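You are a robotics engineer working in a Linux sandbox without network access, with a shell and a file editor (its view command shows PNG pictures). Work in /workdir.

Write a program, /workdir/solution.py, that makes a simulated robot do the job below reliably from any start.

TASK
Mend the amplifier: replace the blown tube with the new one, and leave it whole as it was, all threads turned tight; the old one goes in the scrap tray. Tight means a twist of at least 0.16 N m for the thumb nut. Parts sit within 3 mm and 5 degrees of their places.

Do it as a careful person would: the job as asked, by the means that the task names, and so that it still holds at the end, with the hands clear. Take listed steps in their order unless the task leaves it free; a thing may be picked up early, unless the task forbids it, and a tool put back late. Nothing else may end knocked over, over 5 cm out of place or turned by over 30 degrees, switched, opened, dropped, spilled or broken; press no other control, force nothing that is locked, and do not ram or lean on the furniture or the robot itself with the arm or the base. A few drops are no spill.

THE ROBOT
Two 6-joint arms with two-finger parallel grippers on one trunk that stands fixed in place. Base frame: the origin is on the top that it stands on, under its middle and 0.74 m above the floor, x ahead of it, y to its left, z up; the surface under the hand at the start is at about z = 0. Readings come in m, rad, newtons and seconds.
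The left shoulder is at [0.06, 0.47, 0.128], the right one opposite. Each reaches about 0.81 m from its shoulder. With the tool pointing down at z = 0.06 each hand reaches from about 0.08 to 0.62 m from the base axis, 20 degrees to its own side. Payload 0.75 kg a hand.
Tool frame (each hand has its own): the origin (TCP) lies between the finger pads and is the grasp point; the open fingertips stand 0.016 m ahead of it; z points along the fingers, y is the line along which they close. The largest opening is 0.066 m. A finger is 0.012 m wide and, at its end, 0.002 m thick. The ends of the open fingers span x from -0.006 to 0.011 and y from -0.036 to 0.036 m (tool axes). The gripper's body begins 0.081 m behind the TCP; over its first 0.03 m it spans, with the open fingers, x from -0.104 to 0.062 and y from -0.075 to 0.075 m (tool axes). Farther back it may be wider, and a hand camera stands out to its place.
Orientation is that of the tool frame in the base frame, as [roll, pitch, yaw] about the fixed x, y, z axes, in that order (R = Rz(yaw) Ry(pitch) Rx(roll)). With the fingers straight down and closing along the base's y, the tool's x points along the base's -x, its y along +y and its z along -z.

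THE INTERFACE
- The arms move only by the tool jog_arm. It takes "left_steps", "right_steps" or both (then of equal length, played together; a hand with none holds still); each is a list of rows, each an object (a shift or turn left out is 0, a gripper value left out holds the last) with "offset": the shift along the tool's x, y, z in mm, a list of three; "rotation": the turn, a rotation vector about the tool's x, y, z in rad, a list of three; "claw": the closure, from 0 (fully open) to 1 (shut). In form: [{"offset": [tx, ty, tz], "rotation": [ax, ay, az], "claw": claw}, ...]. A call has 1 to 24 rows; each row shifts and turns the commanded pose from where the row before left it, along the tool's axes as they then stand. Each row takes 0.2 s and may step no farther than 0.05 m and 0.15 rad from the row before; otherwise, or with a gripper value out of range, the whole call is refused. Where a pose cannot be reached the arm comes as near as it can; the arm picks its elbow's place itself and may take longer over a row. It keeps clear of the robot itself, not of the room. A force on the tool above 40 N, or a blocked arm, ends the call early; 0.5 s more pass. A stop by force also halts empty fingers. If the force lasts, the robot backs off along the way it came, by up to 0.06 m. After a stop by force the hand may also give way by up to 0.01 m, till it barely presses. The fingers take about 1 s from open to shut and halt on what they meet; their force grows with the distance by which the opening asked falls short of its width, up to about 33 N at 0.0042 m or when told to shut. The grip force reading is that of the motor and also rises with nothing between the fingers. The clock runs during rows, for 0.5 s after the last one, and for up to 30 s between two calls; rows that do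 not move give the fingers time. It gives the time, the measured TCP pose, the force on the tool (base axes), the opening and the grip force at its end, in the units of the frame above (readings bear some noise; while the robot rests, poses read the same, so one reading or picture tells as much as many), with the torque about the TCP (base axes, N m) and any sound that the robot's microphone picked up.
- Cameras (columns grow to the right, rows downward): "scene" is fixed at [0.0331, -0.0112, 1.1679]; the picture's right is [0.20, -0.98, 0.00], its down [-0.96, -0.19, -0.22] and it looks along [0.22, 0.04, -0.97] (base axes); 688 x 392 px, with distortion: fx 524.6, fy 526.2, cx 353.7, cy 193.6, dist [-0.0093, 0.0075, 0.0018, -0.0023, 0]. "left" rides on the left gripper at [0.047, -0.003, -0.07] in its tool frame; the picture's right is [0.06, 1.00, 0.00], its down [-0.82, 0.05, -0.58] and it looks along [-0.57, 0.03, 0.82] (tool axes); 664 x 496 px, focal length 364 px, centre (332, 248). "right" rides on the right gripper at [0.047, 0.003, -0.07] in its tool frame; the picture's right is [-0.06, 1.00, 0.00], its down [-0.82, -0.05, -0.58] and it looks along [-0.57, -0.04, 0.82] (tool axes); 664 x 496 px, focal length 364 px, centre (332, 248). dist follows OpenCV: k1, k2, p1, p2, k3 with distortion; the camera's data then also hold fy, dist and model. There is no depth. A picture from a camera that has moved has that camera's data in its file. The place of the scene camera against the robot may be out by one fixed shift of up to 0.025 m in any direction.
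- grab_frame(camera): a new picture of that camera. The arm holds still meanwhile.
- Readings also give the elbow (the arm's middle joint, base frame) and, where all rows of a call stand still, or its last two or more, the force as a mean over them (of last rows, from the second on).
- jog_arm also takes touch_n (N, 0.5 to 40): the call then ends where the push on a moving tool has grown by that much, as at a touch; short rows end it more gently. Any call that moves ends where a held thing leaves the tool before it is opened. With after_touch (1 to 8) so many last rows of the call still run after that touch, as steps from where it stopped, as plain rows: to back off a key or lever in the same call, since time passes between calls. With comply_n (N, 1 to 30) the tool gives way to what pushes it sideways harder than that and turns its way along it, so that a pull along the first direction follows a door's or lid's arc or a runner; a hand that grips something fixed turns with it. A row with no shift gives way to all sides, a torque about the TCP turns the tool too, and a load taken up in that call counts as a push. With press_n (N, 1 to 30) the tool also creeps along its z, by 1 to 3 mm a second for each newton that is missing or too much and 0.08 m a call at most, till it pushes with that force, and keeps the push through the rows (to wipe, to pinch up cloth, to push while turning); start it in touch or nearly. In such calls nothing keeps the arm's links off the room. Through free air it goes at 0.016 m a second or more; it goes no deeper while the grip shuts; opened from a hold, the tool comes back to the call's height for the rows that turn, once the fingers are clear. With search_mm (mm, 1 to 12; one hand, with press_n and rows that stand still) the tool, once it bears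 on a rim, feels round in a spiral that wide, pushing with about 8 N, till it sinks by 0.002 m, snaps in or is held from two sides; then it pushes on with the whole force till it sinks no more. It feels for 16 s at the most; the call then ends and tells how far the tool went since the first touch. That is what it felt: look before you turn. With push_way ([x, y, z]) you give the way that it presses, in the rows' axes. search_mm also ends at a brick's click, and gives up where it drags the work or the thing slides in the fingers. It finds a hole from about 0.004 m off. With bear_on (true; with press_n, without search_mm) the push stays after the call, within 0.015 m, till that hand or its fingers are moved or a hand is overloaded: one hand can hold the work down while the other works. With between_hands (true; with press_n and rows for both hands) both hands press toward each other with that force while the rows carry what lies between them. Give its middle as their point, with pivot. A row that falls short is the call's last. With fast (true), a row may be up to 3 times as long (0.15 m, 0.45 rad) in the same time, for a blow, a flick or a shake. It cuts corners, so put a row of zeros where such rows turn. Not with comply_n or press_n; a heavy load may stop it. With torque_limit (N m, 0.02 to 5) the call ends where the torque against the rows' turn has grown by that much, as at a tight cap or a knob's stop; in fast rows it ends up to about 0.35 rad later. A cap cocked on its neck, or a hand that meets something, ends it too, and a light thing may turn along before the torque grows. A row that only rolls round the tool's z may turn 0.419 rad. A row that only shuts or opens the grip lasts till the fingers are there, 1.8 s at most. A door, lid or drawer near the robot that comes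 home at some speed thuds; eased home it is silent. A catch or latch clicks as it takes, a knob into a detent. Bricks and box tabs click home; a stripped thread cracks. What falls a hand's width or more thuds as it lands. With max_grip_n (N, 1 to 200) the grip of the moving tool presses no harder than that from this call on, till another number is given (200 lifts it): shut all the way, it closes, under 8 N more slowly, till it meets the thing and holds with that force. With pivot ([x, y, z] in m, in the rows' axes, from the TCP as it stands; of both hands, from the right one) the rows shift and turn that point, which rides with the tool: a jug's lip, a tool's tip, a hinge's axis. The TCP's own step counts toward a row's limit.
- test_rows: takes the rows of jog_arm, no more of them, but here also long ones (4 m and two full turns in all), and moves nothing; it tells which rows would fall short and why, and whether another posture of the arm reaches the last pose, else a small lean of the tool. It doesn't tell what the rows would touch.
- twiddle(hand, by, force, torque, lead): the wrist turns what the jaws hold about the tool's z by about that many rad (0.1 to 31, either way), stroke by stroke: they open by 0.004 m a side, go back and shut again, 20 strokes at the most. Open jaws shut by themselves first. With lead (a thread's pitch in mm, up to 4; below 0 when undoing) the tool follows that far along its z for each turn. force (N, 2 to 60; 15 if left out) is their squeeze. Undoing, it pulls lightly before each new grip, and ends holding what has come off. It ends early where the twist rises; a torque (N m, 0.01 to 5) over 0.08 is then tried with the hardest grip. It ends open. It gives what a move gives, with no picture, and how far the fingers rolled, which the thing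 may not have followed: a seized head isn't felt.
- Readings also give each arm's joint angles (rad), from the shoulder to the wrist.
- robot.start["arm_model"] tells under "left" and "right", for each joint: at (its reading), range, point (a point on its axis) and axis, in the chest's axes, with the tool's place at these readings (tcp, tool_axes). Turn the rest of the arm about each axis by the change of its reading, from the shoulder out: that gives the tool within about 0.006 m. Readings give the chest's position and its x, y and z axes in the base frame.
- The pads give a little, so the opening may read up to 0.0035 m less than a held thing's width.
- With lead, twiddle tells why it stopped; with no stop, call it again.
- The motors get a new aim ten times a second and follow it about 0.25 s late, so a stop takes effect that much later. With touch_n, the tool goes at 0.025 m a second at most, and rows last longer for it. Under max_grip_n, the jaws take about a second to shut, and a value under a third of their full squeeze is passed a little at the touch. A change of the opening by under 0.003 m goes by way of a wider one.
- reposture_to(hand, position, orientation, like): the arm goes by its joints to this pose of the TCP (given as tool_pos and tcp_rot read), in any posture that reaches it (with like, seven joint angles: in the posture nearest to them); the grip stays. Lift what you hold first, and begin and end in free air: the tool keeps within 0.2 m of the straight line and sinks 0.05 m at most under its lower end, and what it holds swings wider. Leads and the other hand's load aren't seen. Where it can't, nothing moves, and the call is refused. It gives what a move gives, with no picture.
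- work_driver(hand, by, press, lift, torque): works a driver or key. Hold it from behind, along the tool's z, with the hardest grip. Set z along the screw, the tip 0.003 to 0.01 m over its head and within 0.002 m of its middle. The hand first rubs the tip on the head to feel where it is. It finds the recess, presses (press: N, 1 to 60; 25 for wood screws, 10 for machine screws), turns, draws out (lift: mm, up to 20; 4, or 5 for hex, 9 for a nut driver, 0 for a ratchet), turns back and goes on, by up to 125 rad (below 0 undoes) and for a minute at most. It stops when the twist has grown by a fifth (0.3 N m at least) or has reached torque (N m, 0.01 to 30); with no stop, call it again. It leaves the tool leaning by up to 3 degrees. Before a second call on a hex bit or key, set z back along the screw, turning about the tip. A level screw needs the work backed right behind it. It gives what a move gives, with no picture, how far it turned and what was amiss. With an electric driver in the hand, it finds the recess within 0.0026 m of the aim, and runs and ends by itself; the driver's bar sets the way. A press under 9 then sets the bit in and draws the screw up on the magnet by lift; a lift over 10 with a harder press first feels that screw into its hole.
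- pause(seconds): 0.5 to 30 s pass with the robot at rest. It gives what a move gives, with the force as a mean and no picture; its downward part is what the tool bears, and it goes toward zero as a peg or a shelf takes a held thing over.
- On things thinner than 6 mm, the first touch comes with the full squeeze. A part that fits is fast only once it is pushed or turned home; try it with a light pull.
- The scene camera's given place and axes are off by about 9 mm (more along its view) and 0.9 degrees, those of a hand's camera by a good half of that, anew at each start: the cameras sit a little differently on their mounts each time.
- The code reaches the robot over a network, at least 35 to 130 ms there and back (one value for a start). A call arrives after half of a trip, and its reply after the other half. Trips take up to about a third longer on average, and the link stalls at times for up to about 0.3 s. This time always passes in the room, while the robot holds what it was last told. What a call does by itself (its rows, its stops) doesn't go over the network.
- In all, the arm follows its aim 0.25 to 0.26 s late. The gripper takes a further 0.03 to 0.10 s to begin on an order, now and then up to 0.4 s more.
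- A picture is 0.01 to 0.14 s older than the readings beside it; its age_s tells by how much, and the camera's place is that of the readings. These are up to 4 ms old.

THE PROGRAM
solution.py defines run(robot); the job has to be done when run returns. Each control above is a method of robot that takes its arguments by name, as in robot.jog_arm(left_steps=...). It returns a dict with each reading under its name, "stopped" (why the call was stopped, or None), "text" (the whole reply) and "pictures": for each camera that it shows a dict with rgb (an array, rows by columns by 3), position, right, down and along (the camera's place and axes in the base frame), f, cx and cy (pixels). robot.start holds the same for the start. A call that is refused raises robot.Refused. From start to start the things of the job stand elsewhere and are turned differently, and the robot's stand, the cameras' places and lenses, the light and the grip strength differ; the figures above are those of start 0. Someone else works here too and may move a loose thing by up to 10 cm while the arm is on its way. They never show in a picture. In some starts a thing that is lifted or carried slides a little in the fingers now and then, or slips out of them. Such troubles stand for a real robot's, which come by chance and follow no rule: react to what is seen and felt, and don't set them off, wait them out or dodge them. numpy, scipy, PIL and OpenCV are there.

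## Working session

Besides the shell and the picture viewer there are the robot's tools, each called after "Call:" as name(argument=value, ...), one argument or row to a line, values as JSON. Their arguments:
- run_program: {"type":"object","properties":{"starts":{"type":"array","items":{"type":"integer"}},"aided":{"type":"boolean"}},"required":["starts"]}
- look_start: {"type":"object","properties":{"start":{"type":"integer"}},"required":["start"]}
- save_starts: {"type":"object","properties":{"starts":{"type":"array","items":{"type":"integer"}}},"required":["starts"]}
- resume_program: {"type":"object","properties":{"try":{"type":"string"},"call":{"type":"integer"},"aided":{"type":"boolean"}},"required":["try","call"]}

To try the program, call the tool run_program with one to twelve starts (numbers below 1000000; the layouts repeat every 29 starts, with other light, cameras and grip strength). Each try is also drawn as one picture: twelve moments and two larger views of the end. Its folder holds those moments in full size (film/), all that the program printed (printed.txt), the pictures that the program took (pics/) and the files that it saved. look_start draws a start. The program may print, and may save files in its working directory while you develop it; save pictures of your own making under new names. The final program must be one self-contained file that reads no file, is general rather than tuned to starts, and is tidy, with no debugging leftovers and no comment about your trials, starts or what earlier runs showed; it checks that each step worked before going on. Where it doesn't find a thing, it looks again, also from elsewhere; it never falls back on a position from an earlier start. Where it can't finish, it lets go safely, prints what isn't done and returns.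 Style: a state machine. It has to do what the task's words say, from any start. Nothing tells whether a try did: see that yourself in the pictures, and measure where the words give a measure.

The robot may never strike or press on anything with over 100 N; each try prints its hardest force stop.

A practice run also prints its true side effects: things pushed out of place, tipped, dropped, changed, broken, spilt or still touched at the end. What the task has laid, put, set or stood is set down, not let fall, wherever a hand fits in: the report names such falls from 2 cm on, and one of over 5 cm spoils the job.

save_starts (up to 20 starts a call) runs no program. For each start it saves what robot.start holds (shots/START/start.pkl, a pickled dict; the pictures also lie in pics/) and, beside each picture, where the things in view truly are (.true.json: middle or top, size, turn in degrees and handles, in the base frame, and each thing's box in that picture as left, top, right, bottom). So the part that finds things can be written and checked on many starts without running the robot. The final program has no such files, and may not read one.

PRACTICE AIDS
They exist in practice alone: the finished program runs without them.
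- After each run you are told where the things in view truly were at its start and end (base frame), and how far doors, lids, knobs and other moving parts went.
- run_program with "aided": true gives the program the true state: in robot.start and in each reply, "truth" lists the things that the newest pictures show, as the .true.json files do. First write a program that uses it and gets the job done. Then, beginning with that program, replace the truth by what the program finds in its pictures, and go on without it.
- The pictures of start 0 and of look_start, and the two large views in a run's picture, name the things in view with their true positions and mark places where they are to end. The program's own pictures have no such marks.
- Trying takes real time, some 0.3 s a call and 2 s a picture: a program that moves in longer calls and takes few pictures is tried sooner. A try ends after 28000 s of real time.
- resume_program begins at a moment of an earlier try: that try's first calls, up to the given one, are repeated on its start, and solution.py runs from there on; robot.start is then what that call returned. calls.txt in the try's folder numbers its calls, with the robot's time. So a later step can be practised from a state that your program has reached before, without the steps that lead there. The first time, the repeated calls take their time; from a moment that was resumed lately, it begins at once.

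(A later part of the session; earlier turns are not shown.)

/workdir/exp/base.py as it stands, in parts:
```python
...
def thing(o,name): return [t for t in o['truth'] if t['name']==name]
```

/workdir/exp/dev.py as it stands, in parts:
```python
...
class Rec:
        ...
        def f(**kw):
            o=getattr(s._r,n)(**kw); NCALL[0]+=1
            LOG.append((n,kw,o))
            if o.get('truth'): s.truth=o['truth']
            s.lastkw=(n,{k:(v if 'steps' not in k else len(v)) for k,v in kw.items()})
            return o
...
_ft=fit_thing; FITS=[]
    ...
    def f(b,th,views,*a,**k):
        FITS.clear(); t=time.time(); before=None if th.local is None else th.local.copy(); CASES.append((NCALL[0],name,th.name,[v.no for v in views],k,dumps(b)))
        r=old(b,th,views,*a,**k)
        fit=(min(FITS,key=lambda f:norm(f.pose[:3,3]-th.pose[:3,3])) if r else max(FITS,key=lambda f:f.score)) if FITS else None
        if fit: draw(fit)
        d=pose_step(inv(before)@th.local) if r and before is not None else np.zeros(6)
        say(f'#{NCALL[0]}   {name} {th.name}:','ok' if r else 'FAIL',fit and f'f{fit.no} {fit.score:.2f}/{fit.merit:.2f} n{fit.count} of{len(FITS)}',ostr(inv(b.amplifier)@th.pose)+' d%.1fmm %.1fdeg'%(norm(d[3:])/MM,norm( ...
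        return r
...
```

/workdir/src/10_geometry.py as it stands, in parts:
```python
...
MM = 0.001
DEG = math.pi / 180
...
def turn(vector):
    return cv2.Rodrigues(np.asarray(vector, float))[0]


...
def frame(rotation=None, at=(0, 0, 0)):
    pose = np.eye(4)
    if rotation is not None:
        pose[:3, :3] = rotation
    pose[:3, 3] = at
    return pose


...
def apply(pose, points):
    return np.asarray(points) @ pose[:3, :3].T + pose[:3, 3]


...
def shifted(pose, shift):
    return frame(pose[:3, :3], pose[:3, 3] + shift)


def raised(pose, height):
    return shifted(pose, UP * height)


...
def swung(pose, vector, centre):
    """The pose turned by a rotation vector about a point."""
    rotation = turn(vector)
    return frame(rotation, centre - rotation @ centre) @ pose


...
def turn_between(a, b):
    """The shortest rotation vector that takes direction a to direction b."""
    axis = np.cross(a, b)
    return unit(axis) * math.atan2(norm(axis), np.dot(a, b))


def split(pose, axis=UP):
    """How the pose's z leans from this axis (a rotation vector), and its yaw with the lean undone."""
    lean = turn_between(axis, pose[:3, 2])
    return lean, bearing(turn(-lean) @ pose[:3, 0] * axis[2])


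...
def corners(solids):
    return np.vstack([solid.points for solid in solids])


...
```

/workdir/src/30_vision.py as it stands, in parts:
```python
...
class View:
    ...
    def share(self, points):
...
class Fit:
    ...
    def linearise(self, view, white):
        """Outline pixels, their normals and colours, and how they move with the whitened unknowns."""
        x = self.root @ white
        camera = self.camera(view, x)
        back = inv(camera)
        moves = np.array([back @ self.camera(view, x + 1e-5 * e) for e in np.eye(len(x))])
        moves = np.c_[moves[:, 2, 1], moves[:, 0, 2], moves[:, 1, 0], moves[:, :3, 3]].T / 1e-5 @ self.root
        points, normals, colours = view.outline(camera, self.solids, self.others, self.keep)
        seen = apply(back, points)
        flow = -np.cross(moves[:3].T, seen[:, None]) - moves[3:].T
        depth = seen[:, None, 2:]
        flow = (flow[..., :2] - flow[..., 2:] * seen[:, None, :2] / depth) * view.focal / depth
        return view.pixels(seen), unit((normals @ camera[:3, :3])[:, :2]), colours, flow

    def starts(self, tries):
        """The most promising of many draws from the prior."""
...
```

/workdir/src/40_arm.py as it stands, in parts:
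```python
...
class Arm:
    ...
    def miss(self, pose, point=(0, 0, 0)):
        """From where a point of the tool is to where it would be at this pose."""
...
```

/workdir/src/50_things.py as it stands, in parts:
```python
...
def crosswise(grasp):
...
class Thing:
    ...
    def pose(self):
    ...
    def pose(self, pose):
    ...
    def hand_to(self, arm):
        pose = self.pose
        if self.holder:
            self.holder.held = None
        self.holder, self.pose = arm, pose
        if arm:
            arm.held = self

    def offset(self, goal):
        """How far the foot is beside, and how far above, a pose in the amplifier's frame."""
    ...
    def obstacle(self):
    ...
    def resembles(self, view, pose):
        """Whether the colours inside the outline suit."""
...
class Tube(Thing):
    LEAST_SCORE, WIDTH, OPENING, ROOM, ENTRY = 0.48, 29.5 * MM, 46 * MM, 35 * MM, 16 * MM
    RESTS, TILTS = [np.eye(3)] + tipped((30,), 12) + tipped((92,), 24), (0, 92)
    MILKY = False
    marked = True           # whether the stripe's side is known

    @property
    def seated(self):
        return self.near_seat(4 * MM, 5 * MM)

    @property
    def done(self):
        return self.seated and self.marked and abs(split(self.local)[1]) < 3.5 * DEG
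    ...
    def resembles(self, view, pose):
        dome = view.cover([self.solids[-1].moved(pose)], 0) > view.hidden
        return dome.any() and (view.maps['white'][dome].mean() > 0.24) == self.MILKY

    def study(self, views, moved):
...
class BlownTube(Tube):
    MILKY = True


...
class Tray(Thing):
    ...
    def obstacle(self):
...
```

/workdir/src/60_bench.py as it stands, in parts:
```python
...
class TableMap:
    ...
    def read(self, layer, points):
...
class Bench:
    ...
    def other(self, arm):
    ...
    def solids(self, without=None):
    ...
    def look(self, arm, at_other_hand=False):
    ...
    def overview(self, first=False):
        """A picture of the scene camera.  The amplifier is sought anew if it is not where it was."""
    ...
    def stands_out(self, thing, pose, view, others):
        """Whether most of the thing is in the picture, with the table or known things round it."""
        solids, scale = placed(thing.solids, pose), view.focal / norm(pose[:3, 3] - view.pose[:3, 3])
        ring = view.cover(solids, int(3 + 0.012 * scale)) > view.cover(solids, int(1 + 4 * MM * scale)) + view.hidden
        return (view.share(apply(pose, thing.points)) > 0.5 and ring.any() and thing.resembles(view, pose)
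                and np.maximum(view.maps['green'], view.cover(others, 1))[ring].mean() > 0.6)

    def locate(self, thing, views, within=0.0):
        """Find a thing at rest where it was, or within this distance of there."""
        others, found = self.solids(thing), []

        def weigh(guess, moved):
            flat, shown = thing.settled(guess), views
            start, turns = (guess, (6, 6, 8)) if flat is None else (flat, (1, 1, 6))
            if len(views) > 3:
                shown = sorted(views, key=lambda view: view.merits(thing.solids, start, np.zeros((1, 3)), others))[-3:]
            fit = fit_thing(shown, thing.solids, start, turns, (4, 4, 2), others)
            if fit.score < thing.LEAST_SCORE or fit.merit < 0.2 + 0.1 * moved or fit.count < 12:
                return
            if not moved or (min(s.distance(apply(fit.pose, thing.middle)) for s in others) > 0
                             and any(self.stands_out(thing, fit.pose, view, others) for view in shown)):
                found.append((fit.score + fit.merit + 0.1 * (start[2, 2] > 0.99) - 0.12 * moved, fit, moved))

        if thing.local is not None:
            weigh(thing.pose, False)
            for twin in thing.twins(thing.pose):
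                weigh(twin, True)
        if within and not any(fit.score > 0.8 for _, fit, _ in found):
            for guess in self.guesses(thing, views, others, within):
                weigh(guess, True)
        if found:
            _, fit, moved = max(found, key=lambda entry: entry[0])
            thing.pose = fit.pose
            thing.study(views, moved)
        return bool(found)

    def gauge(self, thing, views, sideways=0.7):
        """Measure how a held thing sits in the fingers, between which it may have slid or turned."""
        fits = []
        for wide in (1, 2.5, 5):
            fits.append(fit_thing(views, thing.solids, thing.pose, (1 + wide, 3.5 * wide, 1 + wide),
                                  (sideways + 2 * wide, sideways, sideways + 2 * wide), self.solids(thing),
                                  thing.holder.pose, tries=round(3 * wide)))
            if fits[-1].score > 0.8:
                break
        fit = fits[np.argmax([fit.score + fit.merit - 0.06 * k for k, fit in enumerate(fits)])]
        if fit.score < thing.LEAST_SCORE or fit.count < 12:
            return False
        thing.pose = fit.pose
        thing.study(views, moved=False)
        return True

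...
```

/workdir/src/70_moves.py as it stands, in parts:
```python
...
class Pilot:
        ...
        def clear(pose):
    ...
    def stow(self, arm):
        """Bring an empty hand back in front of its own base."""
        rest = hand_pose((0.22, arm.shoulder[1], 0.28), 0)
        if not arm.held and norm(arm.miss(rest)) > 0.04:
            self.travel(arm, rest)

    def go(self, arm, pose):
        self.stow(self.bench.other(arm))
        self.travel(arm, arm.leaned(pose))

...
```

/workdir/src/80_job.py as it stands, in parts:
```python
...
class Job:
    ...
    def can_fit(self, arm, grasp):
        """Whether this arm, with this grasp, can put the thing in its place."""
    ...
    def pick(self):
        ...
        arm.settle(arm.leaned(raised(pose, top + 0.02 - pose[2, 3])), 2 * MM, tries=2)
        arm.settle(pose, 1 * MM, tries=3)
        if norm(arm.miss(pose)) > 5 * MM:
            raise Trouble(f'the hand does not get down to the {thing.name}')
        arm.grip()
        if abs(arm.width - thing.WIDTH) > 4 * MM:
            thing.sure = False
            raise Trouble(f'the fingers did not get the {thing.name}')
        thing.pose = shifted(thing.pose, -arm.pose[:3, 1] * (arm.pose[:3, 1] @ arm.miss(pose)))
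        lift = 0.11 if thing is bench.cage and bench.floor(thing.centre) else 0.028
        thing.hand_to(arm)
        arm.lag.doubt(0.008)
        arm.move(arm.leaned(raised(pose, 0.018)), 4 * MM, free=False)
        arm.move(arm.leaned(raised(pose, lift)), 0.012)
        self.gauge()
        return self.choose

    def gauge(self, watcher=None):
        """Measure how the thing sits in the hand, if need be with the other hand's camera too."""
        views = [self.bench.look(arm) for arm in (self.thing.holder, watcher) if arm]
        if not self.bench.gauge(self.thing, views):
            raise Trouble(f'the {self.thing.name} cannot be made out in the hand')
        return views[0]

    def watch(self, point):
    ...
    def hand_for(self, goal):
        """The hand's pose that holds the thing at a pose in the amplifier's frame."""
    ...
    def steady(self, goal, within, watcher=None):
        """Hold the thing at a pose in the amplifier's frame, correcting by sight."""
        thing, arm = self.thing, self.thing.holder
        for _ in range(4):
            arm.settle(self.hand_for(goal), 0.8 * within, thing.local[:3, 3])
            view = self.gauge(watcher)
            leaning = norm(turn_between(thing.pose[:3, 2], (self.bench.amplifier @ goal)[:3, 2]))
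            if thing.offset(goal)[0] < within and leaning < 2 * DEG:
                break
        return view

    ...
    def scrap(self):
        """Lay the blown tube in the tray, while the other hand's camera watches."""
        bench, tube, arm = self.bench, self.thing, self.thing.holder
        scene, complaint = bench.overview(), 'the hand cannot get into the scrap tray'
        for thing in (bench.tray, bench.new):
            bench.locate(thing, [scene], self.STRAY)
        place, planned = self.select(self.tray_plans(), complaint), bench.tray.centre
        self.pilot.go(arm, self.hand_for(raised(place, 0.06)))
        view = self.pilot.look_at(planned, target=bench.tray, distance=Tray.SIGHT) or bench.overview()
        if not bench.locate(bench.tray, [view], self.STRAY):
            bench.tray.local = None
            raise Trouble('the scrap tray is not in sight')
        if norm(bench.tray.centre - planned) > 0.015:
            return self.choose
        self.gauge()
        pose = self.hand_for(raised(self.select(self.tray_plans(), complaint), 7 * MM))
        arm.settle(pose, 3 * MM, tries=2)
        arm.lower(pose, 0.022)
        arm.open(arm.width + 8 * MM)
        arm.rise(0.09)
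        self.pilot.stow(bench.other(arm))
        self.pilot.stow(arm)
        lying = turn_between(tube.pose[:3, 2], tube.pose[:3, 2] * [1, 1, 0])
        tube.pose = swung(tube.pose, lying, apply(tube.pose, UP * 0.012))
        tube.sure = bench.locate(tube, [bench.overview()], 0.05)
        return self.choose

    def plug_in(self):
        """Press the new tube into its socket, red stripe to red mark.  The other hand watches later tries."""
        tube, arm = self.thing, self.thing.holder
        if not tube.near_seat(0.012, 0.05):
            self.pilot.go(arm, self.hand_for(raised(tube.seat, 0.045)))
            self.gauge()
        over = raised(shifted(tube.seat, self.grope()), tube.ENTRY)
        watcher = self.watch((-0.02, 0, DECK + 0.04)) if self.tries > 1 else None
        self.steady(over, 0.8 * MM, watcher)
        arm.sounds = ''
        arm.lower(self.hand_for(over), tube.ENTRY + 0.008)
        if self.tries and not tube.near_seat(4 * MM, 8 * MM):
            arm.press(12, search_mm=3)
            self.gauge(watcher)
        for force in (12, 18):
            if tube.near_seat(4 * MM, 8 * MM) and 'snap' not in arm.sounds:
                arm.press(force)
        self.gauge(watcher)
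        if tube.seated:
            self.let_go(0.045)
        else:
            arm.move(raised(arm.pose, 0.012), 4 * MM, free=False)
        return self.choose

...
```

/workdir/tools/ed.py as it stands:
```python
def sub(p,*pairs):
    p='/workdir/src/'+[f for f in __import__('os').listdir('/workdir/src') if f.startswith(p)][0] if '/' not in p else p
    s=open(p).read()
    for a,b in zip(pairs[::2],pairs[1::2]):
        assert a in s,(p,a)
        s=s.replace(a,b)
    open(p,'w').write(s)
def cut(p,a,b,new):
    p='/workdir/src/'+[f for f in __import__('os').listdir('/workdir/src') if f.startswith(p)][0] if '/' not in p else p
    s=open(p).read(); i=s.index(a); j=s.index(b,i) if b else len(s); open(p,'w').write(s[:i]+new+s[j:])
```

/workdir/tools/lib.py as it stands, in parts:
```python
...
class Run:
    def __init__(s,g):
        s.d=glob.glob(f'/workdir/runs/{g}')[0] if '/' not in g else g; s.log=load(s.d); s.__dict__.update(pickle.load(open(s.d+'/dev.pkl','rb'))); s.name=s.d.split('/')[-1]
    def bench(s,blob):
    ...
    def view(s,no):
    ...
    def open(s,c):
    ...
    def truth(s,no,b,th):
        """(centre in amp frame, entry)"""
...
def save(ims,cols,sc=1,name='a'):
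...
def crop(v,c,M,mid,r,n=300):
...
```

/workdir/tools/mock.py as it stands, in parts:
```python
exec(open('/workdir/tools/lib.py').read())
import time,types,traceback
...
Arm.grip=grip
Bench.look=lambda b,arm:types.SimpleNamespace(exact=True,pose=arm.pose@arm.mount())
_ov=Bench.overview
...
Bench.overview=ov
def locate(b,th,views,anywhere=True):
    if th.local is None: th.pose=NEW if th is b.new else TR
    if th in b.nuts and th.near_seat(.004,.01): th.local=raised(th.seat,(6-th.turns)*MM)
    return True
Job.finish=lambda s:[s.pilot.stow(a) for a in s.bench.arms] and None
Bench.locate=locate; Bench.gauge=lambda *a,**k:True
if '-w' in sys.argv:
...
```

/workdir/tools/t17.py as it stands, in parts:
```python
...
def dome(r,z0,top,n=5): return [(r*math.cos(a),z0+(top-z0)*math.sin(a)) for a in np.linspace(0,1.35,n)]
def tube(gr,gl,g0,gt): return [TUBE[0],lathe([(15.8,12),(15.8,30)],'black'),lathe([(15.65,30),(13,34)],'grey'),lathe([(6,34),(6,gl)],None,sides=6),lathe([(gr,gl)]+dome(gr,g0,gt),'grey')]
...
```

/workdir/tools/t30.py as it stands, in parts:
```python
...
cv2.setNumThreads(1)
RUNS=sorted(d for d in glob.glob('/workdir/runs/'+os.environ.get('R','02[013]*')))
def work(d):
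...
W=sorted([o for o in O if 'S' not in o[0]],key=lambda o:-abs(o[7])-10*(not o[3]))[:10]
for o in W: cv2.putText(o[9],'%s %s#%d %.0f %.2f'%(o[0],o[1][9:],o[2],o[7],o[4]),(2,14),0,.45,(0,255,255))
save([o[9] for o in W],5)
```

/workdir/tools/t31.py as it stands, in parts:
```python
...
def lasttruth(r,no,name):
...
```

```bash
cd /workdir; cat > /tmp/e.py <<'EOF'
exec(open('/workdir/tools/ed.py').read())
sub('60',"for s in others) > 0\n","for s in others) > -4 * MM\n")
cut('60',"        fits = []\n        for wide in (1, 2.5, 5):","        if fit.score < thing.LEAST_SCORE or fit.count < 12:\n            return False",'''        hand, others, found = thing.holder.pose, self.solids(thing), []
        for swing, wide in ((0, 1), (0, 2.5), (14, 2), (-14, 2), (28, 2), (-28, 2)):
            guess = swung(thing.pose, hand[:3, 1] * swing * DEG, apply(hand, (3 * MM, 0, 8 * MM)))
            fit = fit_thing(views, thing.solids, guess, (1 + wide, 3.5 * wide, 1 + wide),
                            (sideways + 2 * wide, sideways, sideways + 2 * wide), others, hand, tries=round(3 * wide))
            found.append((fit.score + fit.merit - 0.05 * wide - 0.002 * abs(swing), fit))
            if fit.score > 0.8:
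                break
        fit = max(found, key=lambda entry: entry[0])[1]
''')
sub('80',"        return views[0]\n","","            view = self.gauge(watcher)\n","            self.gauge(watcher)\n","                break\n        return view\n","                break\n")
sub('/workdir/tools/mock.py',"anywhere=True","within=0","lambda b,arm:types","lambda b,arm,**k:types")
EOF
python3 /tmp/e.py; cat > tools/t35.py <<'EOF'
# gauge of all things vs truth; env P=deg perturbation, K kind regex, E every
exec(open('/workdir/tools/lib.py').read())
import multiprocessing as mp
cv2.setNumThreads(1)
RUNS=sorted(d for d in glob.glob('/workdir/runs/'+os.environ.get('R','02[013]*'))); P=float(os.environ.get('P',0))
def work(d):
    r=Run(d); out=[]; rng=np.random.default_rng(1)
    for c in [c for c in r.cases if c[1]=='gauge'][::int(os.environ.get('E',1))]:
        b=r.bench(c[5]); th=next(t for t in b.things if t.name==c[2])
        t,e=r.truth(c[3][-1],b,th)
        if e is None or r.views[c[3][0]]['side']!=th.holder.side: continue
        tilt=lambda:math.degrees(math.acos(np.clip(th.pose[2,2],-1,1)))
        err=lambda:(t-apply(inv(b.amplifier),th.centre))/MM
        if norm(err())>14 or abs(tilt()-e['tilt'])>25: continue
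        kind=type(th).__name__+str(len(c[3]))+(th.name[0]+('.base' if crosswise(th.local) else '.axial') if 'tube' in th.name else '')
        if os.environ.get('K') and not re.search(os.environ['K'],kind): continue
        V=[r.view(n) for n in c[3]]; FITS.clear(); h=th.holder.pose
        if P: th.pose=shifted(swung(th.pose,h[:3,1]*rng.choice([-1,1])*P*DEG,apply(h,(.003,0,.008))),h[:3,:3]@(rng.normal(0,.002,3)*[1,0,1]))
        th.marked=False
        ok=b.gauge(th,V); f=min(FITS,key=lambda f:norm(f.pose[:,2:]-th.pose[:,2:]))
        out.append((kind,r.name,c[0],ok,f.score,f.merit,f.count,tilt()-e['tilt'],norm(err()),th.marked,len(FITS),crop(V[0],inv(f.pose)@V[0].pose,th.solids,th.middle,1.3*norm(th.points-th.middle,axis=1).max(),260)))
    return out
FITS=[]; _ft=fit_thing
def fit_thing(*a,**k): FITS.append(_ft(*a,**k)); return FITS[-1]
if 'X' in os.environ: exec(os.environ['X'])
with mp.Pool(2) as p: O=[x for o in p.map(work,RUNS,1) for x in o]
for k in sorted({o[0] for o in O}):
    A=np.array([o[3:11] for o in O if o[0]==k],float)
    print('%-12s n%3d fail%2d score %.2f/%.2f merit %.2f/%.2f cnt%3.0f tilt %.1f/%.1f(>4:%d) pos %.1f/%.1f marked %d fits %.1f'%(k,len(A),(1-A[:,0]).sum(),np.median(A[:,1]),A[:,1].min(),np.median(A[:,2]),A[:,2].min(),np.median(A[:,3]),np.sqrt((A[:,4]**2).mean()),abs(A[:,4]).max(),(abs(A[:,4])>4).sum(),np.median(A[:,5]),A[:,5].max(),A[:,6].sum(),A[:,7].mean()))
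W=sorted(O,key=lambda o:-abs(o[7])-10*(not o[3]))[:10]
for o in W: cv2.putText(o[-1],'%s %s#%d %.0f %.2f'%(o[0],o[1][9:],o[2],o[7],o[4]),(2,14),0,.45,(0,255,255))
save([o[-1] for o in W],5)
EOF
export OMP_NUM_THREADS=1; time python3 tools/t35.py 2>&1 | tail -12; cp view/a.png view/b.png; time E=3 P=14 python3 tools/t35.py 2>&1 | tail -12
```

```text
Cage1        n 54 fail 0 score 1.00/0.78 merit 0.81/0.57 cnt 42 tilt 0.4/0.9(>4:0) pos 1.1/6.2 marked 0 fits 1.1
Cage2        n 48 fail 0 score 0.95/0.87 merit 0.79/0.54 cnt 90 tilt 0.4/0.8(>4:0) pos 0.8/1.7 marked 0 fits 1.0
Nut1         n182 fail 0 score 1.00/0.68 merit 0.69/0.30 cnt 48 tilt 0.7/1.7(>4:0) pos 0.8/3.0 marked 0 fits 1.4
Tube1b.axial n 50 fail 0 score 0.87/0.71 merit 0.55/0.39 cnt 66 tilt 0.4/0.8(>4:0) pos 1.8/3.9 marked 50 fits 2.1
Tube1b.base  n 16 fail 0 score 0.92/0.78 merit 0.59/0.42 cnt 42 tilt 1.3/3.2(>4:0) pos 2.0/4.0 marked 2 fits 1.3
Tube1n.axial n 94 fail 0 score 0.76/0.52 merit 0.47/0.30 cnt 57 tilt 3.2/17.9(>4:6) pos 1.4/7.3 marked 92 fits 4.9
Tube1n.base  n  5 fail 0 score 0.73/0.69 merit 0.51/0.40 cnt 59 tilt 1.2/1.9(>4:0) pos 1.9/2.4 marked 0 fits 4.0
Cage1        n 13 fail 0 score 1.00/0.92 merit 0.84/0.58 cnt 46 tilt 0.9/3.0(>4:0) pos 1.4/5.5 marked 0 fits 2.0
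Cage2        n 16 fail 0 score 0.95/0.87 merit 0.78/0.54 cnt 85 tilt 0.5/0.7(>4:0) pos 1.0/1.7 marked 0 fits 1.6
Nut1         n 71 fail 0 score 1.00/0.77 merit 0.70/0.36 cnt 48 tilt 2.5/12.3(>4:4) pos 0.8/5.0 marked 0 fits 2.1
Tube1b.axial n 17 fail 0 score 0.89/0.80 merit 0.57/0.47 cnt 72 tilt 0.5/0.8(>4:0) pos 2.0/3.4 marked 17 fits 2.2
Tube1b.base  n  5 fail 0 score 0.92/0.78 merit 0.59/0.39 cnt 41 tilt 2.4/4.9(>4:1) pos 2.1/3.3 marked 1 fits 3.0
Tube1n.axial n 30 fail 0 score 0.77/0.55 merit 0.47/0.27 cnt 58 tilt 7.2/38.8(>4:2) pos 1.6/17.7 marked 28 fits 5.3
Tube1n.base  n  2 fail 0 score 0.82/0.73 merit 0.58/0.50 cnt 65 tilt 1.4/2.0(>4:0) pos 2.2/2.4 marked 0 fits 4.0
real	1m29.002s
user	2m48.959s
sys	0m1.607s

real	0m36.397s
user	1m9.902s
sys	0m0.575s
```

View /workdir/view/b.png

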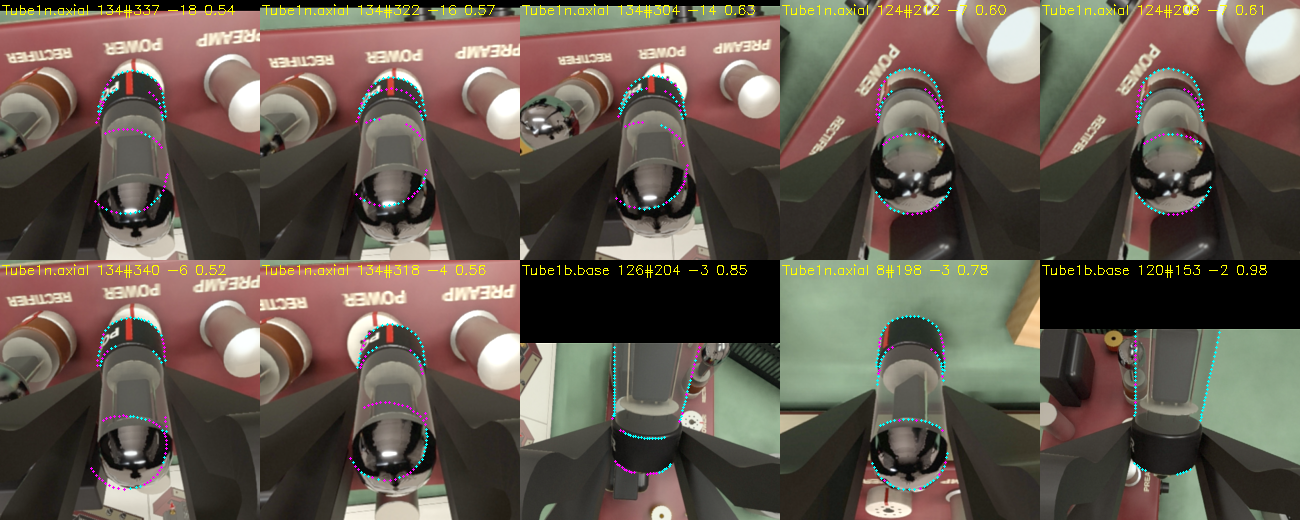

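```bash
cd /workdir; cat > /tmp/e.py <<'EOF'
exec(open('/workdir/tools/ed.py').read())
sub('50',"""        if arm:
            arm.held = self
""","""        if arm:
            arm.held, self.local = self, self.centred()

    def centred(self):
        \"\"\"Its pose in the hand, with its axis midway between the fingers.\"\"\"
        axis, foot = self.local[:3, 2:].T
        return frame(turn(turn_between(axis, axis * [1, 0, 1])) @ self.local[:3, :3], foot * [1, 0, 1])
""")
sub('60',"            guess = swung(thing.pose, hand[:3, 1] * swing * DEG, apply(hand, (3 * MM, 0, 8 * MM)))\n",
"""            pads = np.array([3, 0, 8]) * MM
            guess = hand @ swung(thing.centred(), (0, swing * DEG, 0), pads) if wide > 1 else thing.pose
""")
sub('80',"""        thing.pose = shifted(thing.pose, -arm.pose[:3, 1] * (arm.pose[:3, 1] @ arm.miss(pose)))
""","")
EOF
python3 /tmp/e.py; export OMP_NUM_THREADS=1; K=n.axial python3 tools/t35.py 2>&1 | tail -12; cp view/a.png view/b.png; K=n.axial P=14 python3 tools/t35.py 2>&1 | tail -12; python3 -c "
import cv2,numpy as np
cv2.imwrite('view/a.png',np.vstack([cv2.imread('view/b.png')[:260],cv2.imread('view/a.png')[:260]]))"
```

```text
Tube1n.axial n 94 fail 0 score 0.76/0.60 merit 0.48/0.40 cnt 58 tilt 1.2/7.0(>4:2) pos 1.3/3.9 marked 92 fits 4.9
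Tube1n.axial n 94 fail 0 score 0.76/0.58 merit 0.48/0.36 cnt 59 tilt 1.2/5.9(>4:1) pos 1.6/4.7 marked 92 fits 5.3
```

View /workdir/view/a.png

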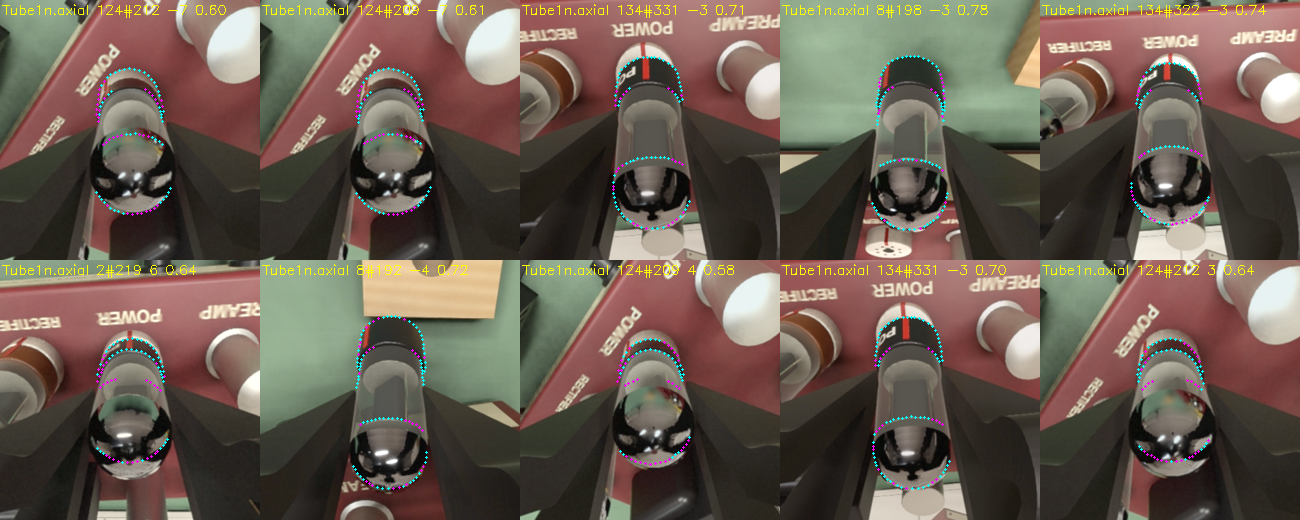

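```bash
cd /workdir; cat > /tmp/e.py <<'EOF'
exec(open('/workdir/tools/ed.py').read())
sub('80',"""            self.pilot.go(arm, self.hand_for(raised(tube.seat, 0.045)))
            self.gauge()
""","""            self.pilot.go(arm, self.hand_for(raised(tube.seat, 0.045)))
            tube.marked = False
            self.gauge()
            if not self.can_fit(arm, inv(tube.local)):
                return self.choose
""")
EOF
python3 /tmp/e.py; cat > tools/t36.py <<'EOF'
# replay all logged locate calls with the new code; report errors vs truth
exec(open('/workdir/tools/t31.py').read().split('def work')[0])
RUNS=sorted(d for d in glob.glob('/workdir/runs/'+os.environ.get('R','02[013]*')))
def work(d):
    r=Run(d); out=[]; st=sorted((s[0],s[1]) for s in r.snaps); n=collections.Counter()
    for c in r.cases:
        if c[1]!='locate': continue
        state=[s for k,s in st if k<c[0]][-1]; n[state,c[2]]+=1
        if n[state,c[2]]>6 or os.environ.get('K') and not re.search(os.environ['K'],state+'.'+c[2]): continue
        b,th,V=r.open(c); name={'cage':'tube cage','scrap tray':'scrap tray inside'}.get(th.name,'thumb nut' if 'nut' in th.name else th.name)
        if th is b.old: th.__class__=BlownTube
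        if th is b.tray: t=np.array([.095,.235,.016])
        elif 'nut' in name: nm=th.name; th.name=name; t=r.truth(c[3][-1],b,th)[0]; th.name=nm
        else: t=lasttruth(r,c[3][-1],name)[0]
        if t is None: continue
        err=lambda:norm(apply(inv(b.amplifier),th.centre)-t)/MM
        e0=-1 if th.local is None else err()
        within=math.inf if state=='survey' else .12 if state in('find','scrap') or state=='pick' and not th.seated else 0
        t0=time.time(); ok=b.locate(th,V,within)
        out.append((state+'.'+c[2].split()[-1 if 'nut' in name else 0],r.name[9:],c[0],ok,e0,err() if ok else -1,time.time()-t0,r.views[c[3][-1]]['side'][0]))
    return out
with mp.Pool(2) as p: O=[x for o in p.map(work,RUNS,1) for x in o]
for k in sorted({o[0] for o in O}):
    S=[o for o in O if o[0]==k]
    print(k,len(S),'t%.1f'%np.mean([o[6] for o in S]),'err %.1f'%np.median([o[5] for o in S]),*['%s#%d%s:%d>%s'%(o[1],o[2],o[7],o[4],'%d'%o[5] if o[3] else 'X') for o in S if o[5]>12 or not o[3] and o[4]<100])
EOF
export OMP_NUM_THREADS=1; time python3 tools/t36.py 2>&1 | tail -32 | cut -c1-700
```

```text
Still running in the background as job /tmp/bash_jobs.1000/d7a6ab451d31 (pid 6761).
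```

```bash
cd /workdir; time tools/mock2 -r -o | grep -E '!!|LIMIT|Error|Trace' | head; wc -l /tmp/m1 /tmp/m2
```

```text
   84 /tmp/m1
   90 /tmp/m2
  174 total
real	6m7.675s
user	10m48.076s
sys	0m17.643s
```

```bash
cd /workdir; cat /tmp/bash_jobs.1000/d7a6ab451d31/std*; head -8 /tmp/m1 | cut -c1-200
```

```text
Stopped because the step find keeps failing.
Not done: fitting the new tube.
Not done: fitting the cage.
Not done: fitting the right thumb nut.
Not done: fitting the left thumb nut.
0 >r[165, -190, 124] t0 h90 >r[383, 105, 45] t63 h0 <r[91, 35, 66] t0 h-105 >r[347, -111, 124] t0 h-15 <r[347, -111, 124] t0 h-15 >r[347, -111, 124] t0 h-15 <r[347, -111, 124] t0 h-15 >r[347, -111, 12
Stopped because the step find keeps failing.
Not done: fitting the new tube.
```

```bash
cd /workdir; sed -i 's/Bench.gauge=lambda \*a,\*\*k:True/Bench.gauge=lambda b,th,*a,**k:setattr(th,"marked",True) or True/' tools/mock.py; ps aux | grep t36 | head -4 | cut -c1-150; cat /tmp/bash_jobs.1000/d7a6ab451d31/std*
```

```text
agent     6854  0.0  0.0   4320  2644 ?        S    19:58   0:00 grep t36
```

```bash
cd /workdir; kill -- -$(cat /tmp/bash_jobs.1000/d7a6ab451d31/pid); sleep 1; sed -i 's/t0=time.time(); ok=b.locate/FITS.clear(); t0=time.time(); ok=b.locate/' tools/t36.py; export OMP_NUM_THREADS=1; time timeout 570 python3 tools/t36.py 2>&1 | tail -32 | cut -c1-700
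```

```text
find.cage 6 t0.5 err -1.0 121#263r:83>X 121#265s:83>26 121#267r:26>X
find.new 65 t1.2 err 1.8 134#181l:223>228 143#181l:231>314
find.nut 15 t0.2 err 1.3
fit_cage.cage 12 t0.1 err 1.0
lift_nut.nut 42 t0.1 err 0.4
pick.blown 19 t0.1 err 3.1
pick.cage 37 t0.2 err 0.6 121#437r:29>27 121#439r:27>28 121#445r:29>28 121#447r:28>X 121#450r:28>30
pick.new 40 t0.6 err 2.1 134#261l:31>X 143#201l:233>233 54321#200l:273>273 54321#202l:273>272 54321#206l:272>271 54321#208l:272>272 54321#213l:272>273
pick.nut 28 t0.1 err 1.2
plug_in.new 13 t0.1 err 1.4 143#248r:333>333 54321#268r:212>212
scrap.blown 17 t0.7 err 6.2 2#172l:28>X 27#165s:16>12 3#172s:15>15 8#171s:30>23 124#175s:21>19
scrap.new 25 t0.4 err 1.1 4#153s:213>175
scrap.scrap 44 t0.1 err 1.0 4#153s:0>X 4#165s:2>X 4#169s:2>X 4#173s:2>X 4#177s:2>X 120#154s:9>X
set_aside.cage 19 t0.1 err 0.9
set_aside.new 7 t0.1 err 2.1 8#206r:81>X
set_aside.nut 38 t0.1 err 1.0
survey.new 21 t16.7 err 1.9 143#21s:-1>X
survey.scrap 21 t2.4 err 0.9
tighten_nut.nut 44 t0.1 err 0.9
undo_nut.nut 83 t0.1 err 0.9
wind_nut.nut 62 t0.1 err 0.6
real	5m38.666s
user	10m31.082s
sys	0m1.619s
```

```bash
cd /workdir; cat > /tmp/e.py <<'EOF'
exec(open('/workdir/tools/ed.py').read())
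sub('50',"    MILKY = False\n","    WHITENESS = (0, 0.28)   # of the dome\n","    MILKY = True\n","    WHITENESS = (0.18, 1)\n",
"        return dome.any() and (view.maps['white'][dome].mean() > 0.24) == self.MILKY\n",
"        return dome.sum() < 50 or self.WHITENESS[0] <= view.maps['white'][dome].mean() <= self.WHITENESS[1]\n")
sub('60',"ring.any() and thing.resembles(view, pose)\n","ring.any()\n",
"""            if fit.score < thing.LEAST_SCORE or fit.merit < 0.2 + 0.1 * moved or fit.count < 12:
""","""            if (fit.score < thing.LEAST_SCORE or fit.merit < 0.2 + 0.1 * moved or fit.count < 12
                    or not thing.resembles(shown[-1], fit.pose)):
""")
sub('70','''        """Bring an empty hand back in front of its own base."""''','''        """Bring a hand back in front of its own base."""''',
"        if not arm.held and norm(arm.miss(rest)) > 0.04:","        if norm(arm.miss(rest)) > 0.04:",
"        self.stow(self.bench.other(arm))\n","        if not self.bench.other(arm).held:\n            self.stow(self.bench.other(arm))\n")
sub('80',"distance=Tray.SIGHT) or bench.overview()\n        if not bench.locate(bench.tray, [view], self.STRAY):",
"distance=Tray.SIGHT) or bench.look(arm)\n        if not bench.locate(bench.tray, [view], self.STRAY) and view.share(corners(bench.tray.obstacle())) > 0.5:")
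EOF
python3 /tmp/e.py; tools/mock2 -r -o | grep -E '!!|LIMIT|Error|Trace|Stopped' | head; wc -l /tmp/m1 /tmp/m2; tools/build; rm -rf old/src_v5; cp -r src old/src_v5
```

```text
  14 /tmp/m1
  15 /tmp/m2
  29 total
```

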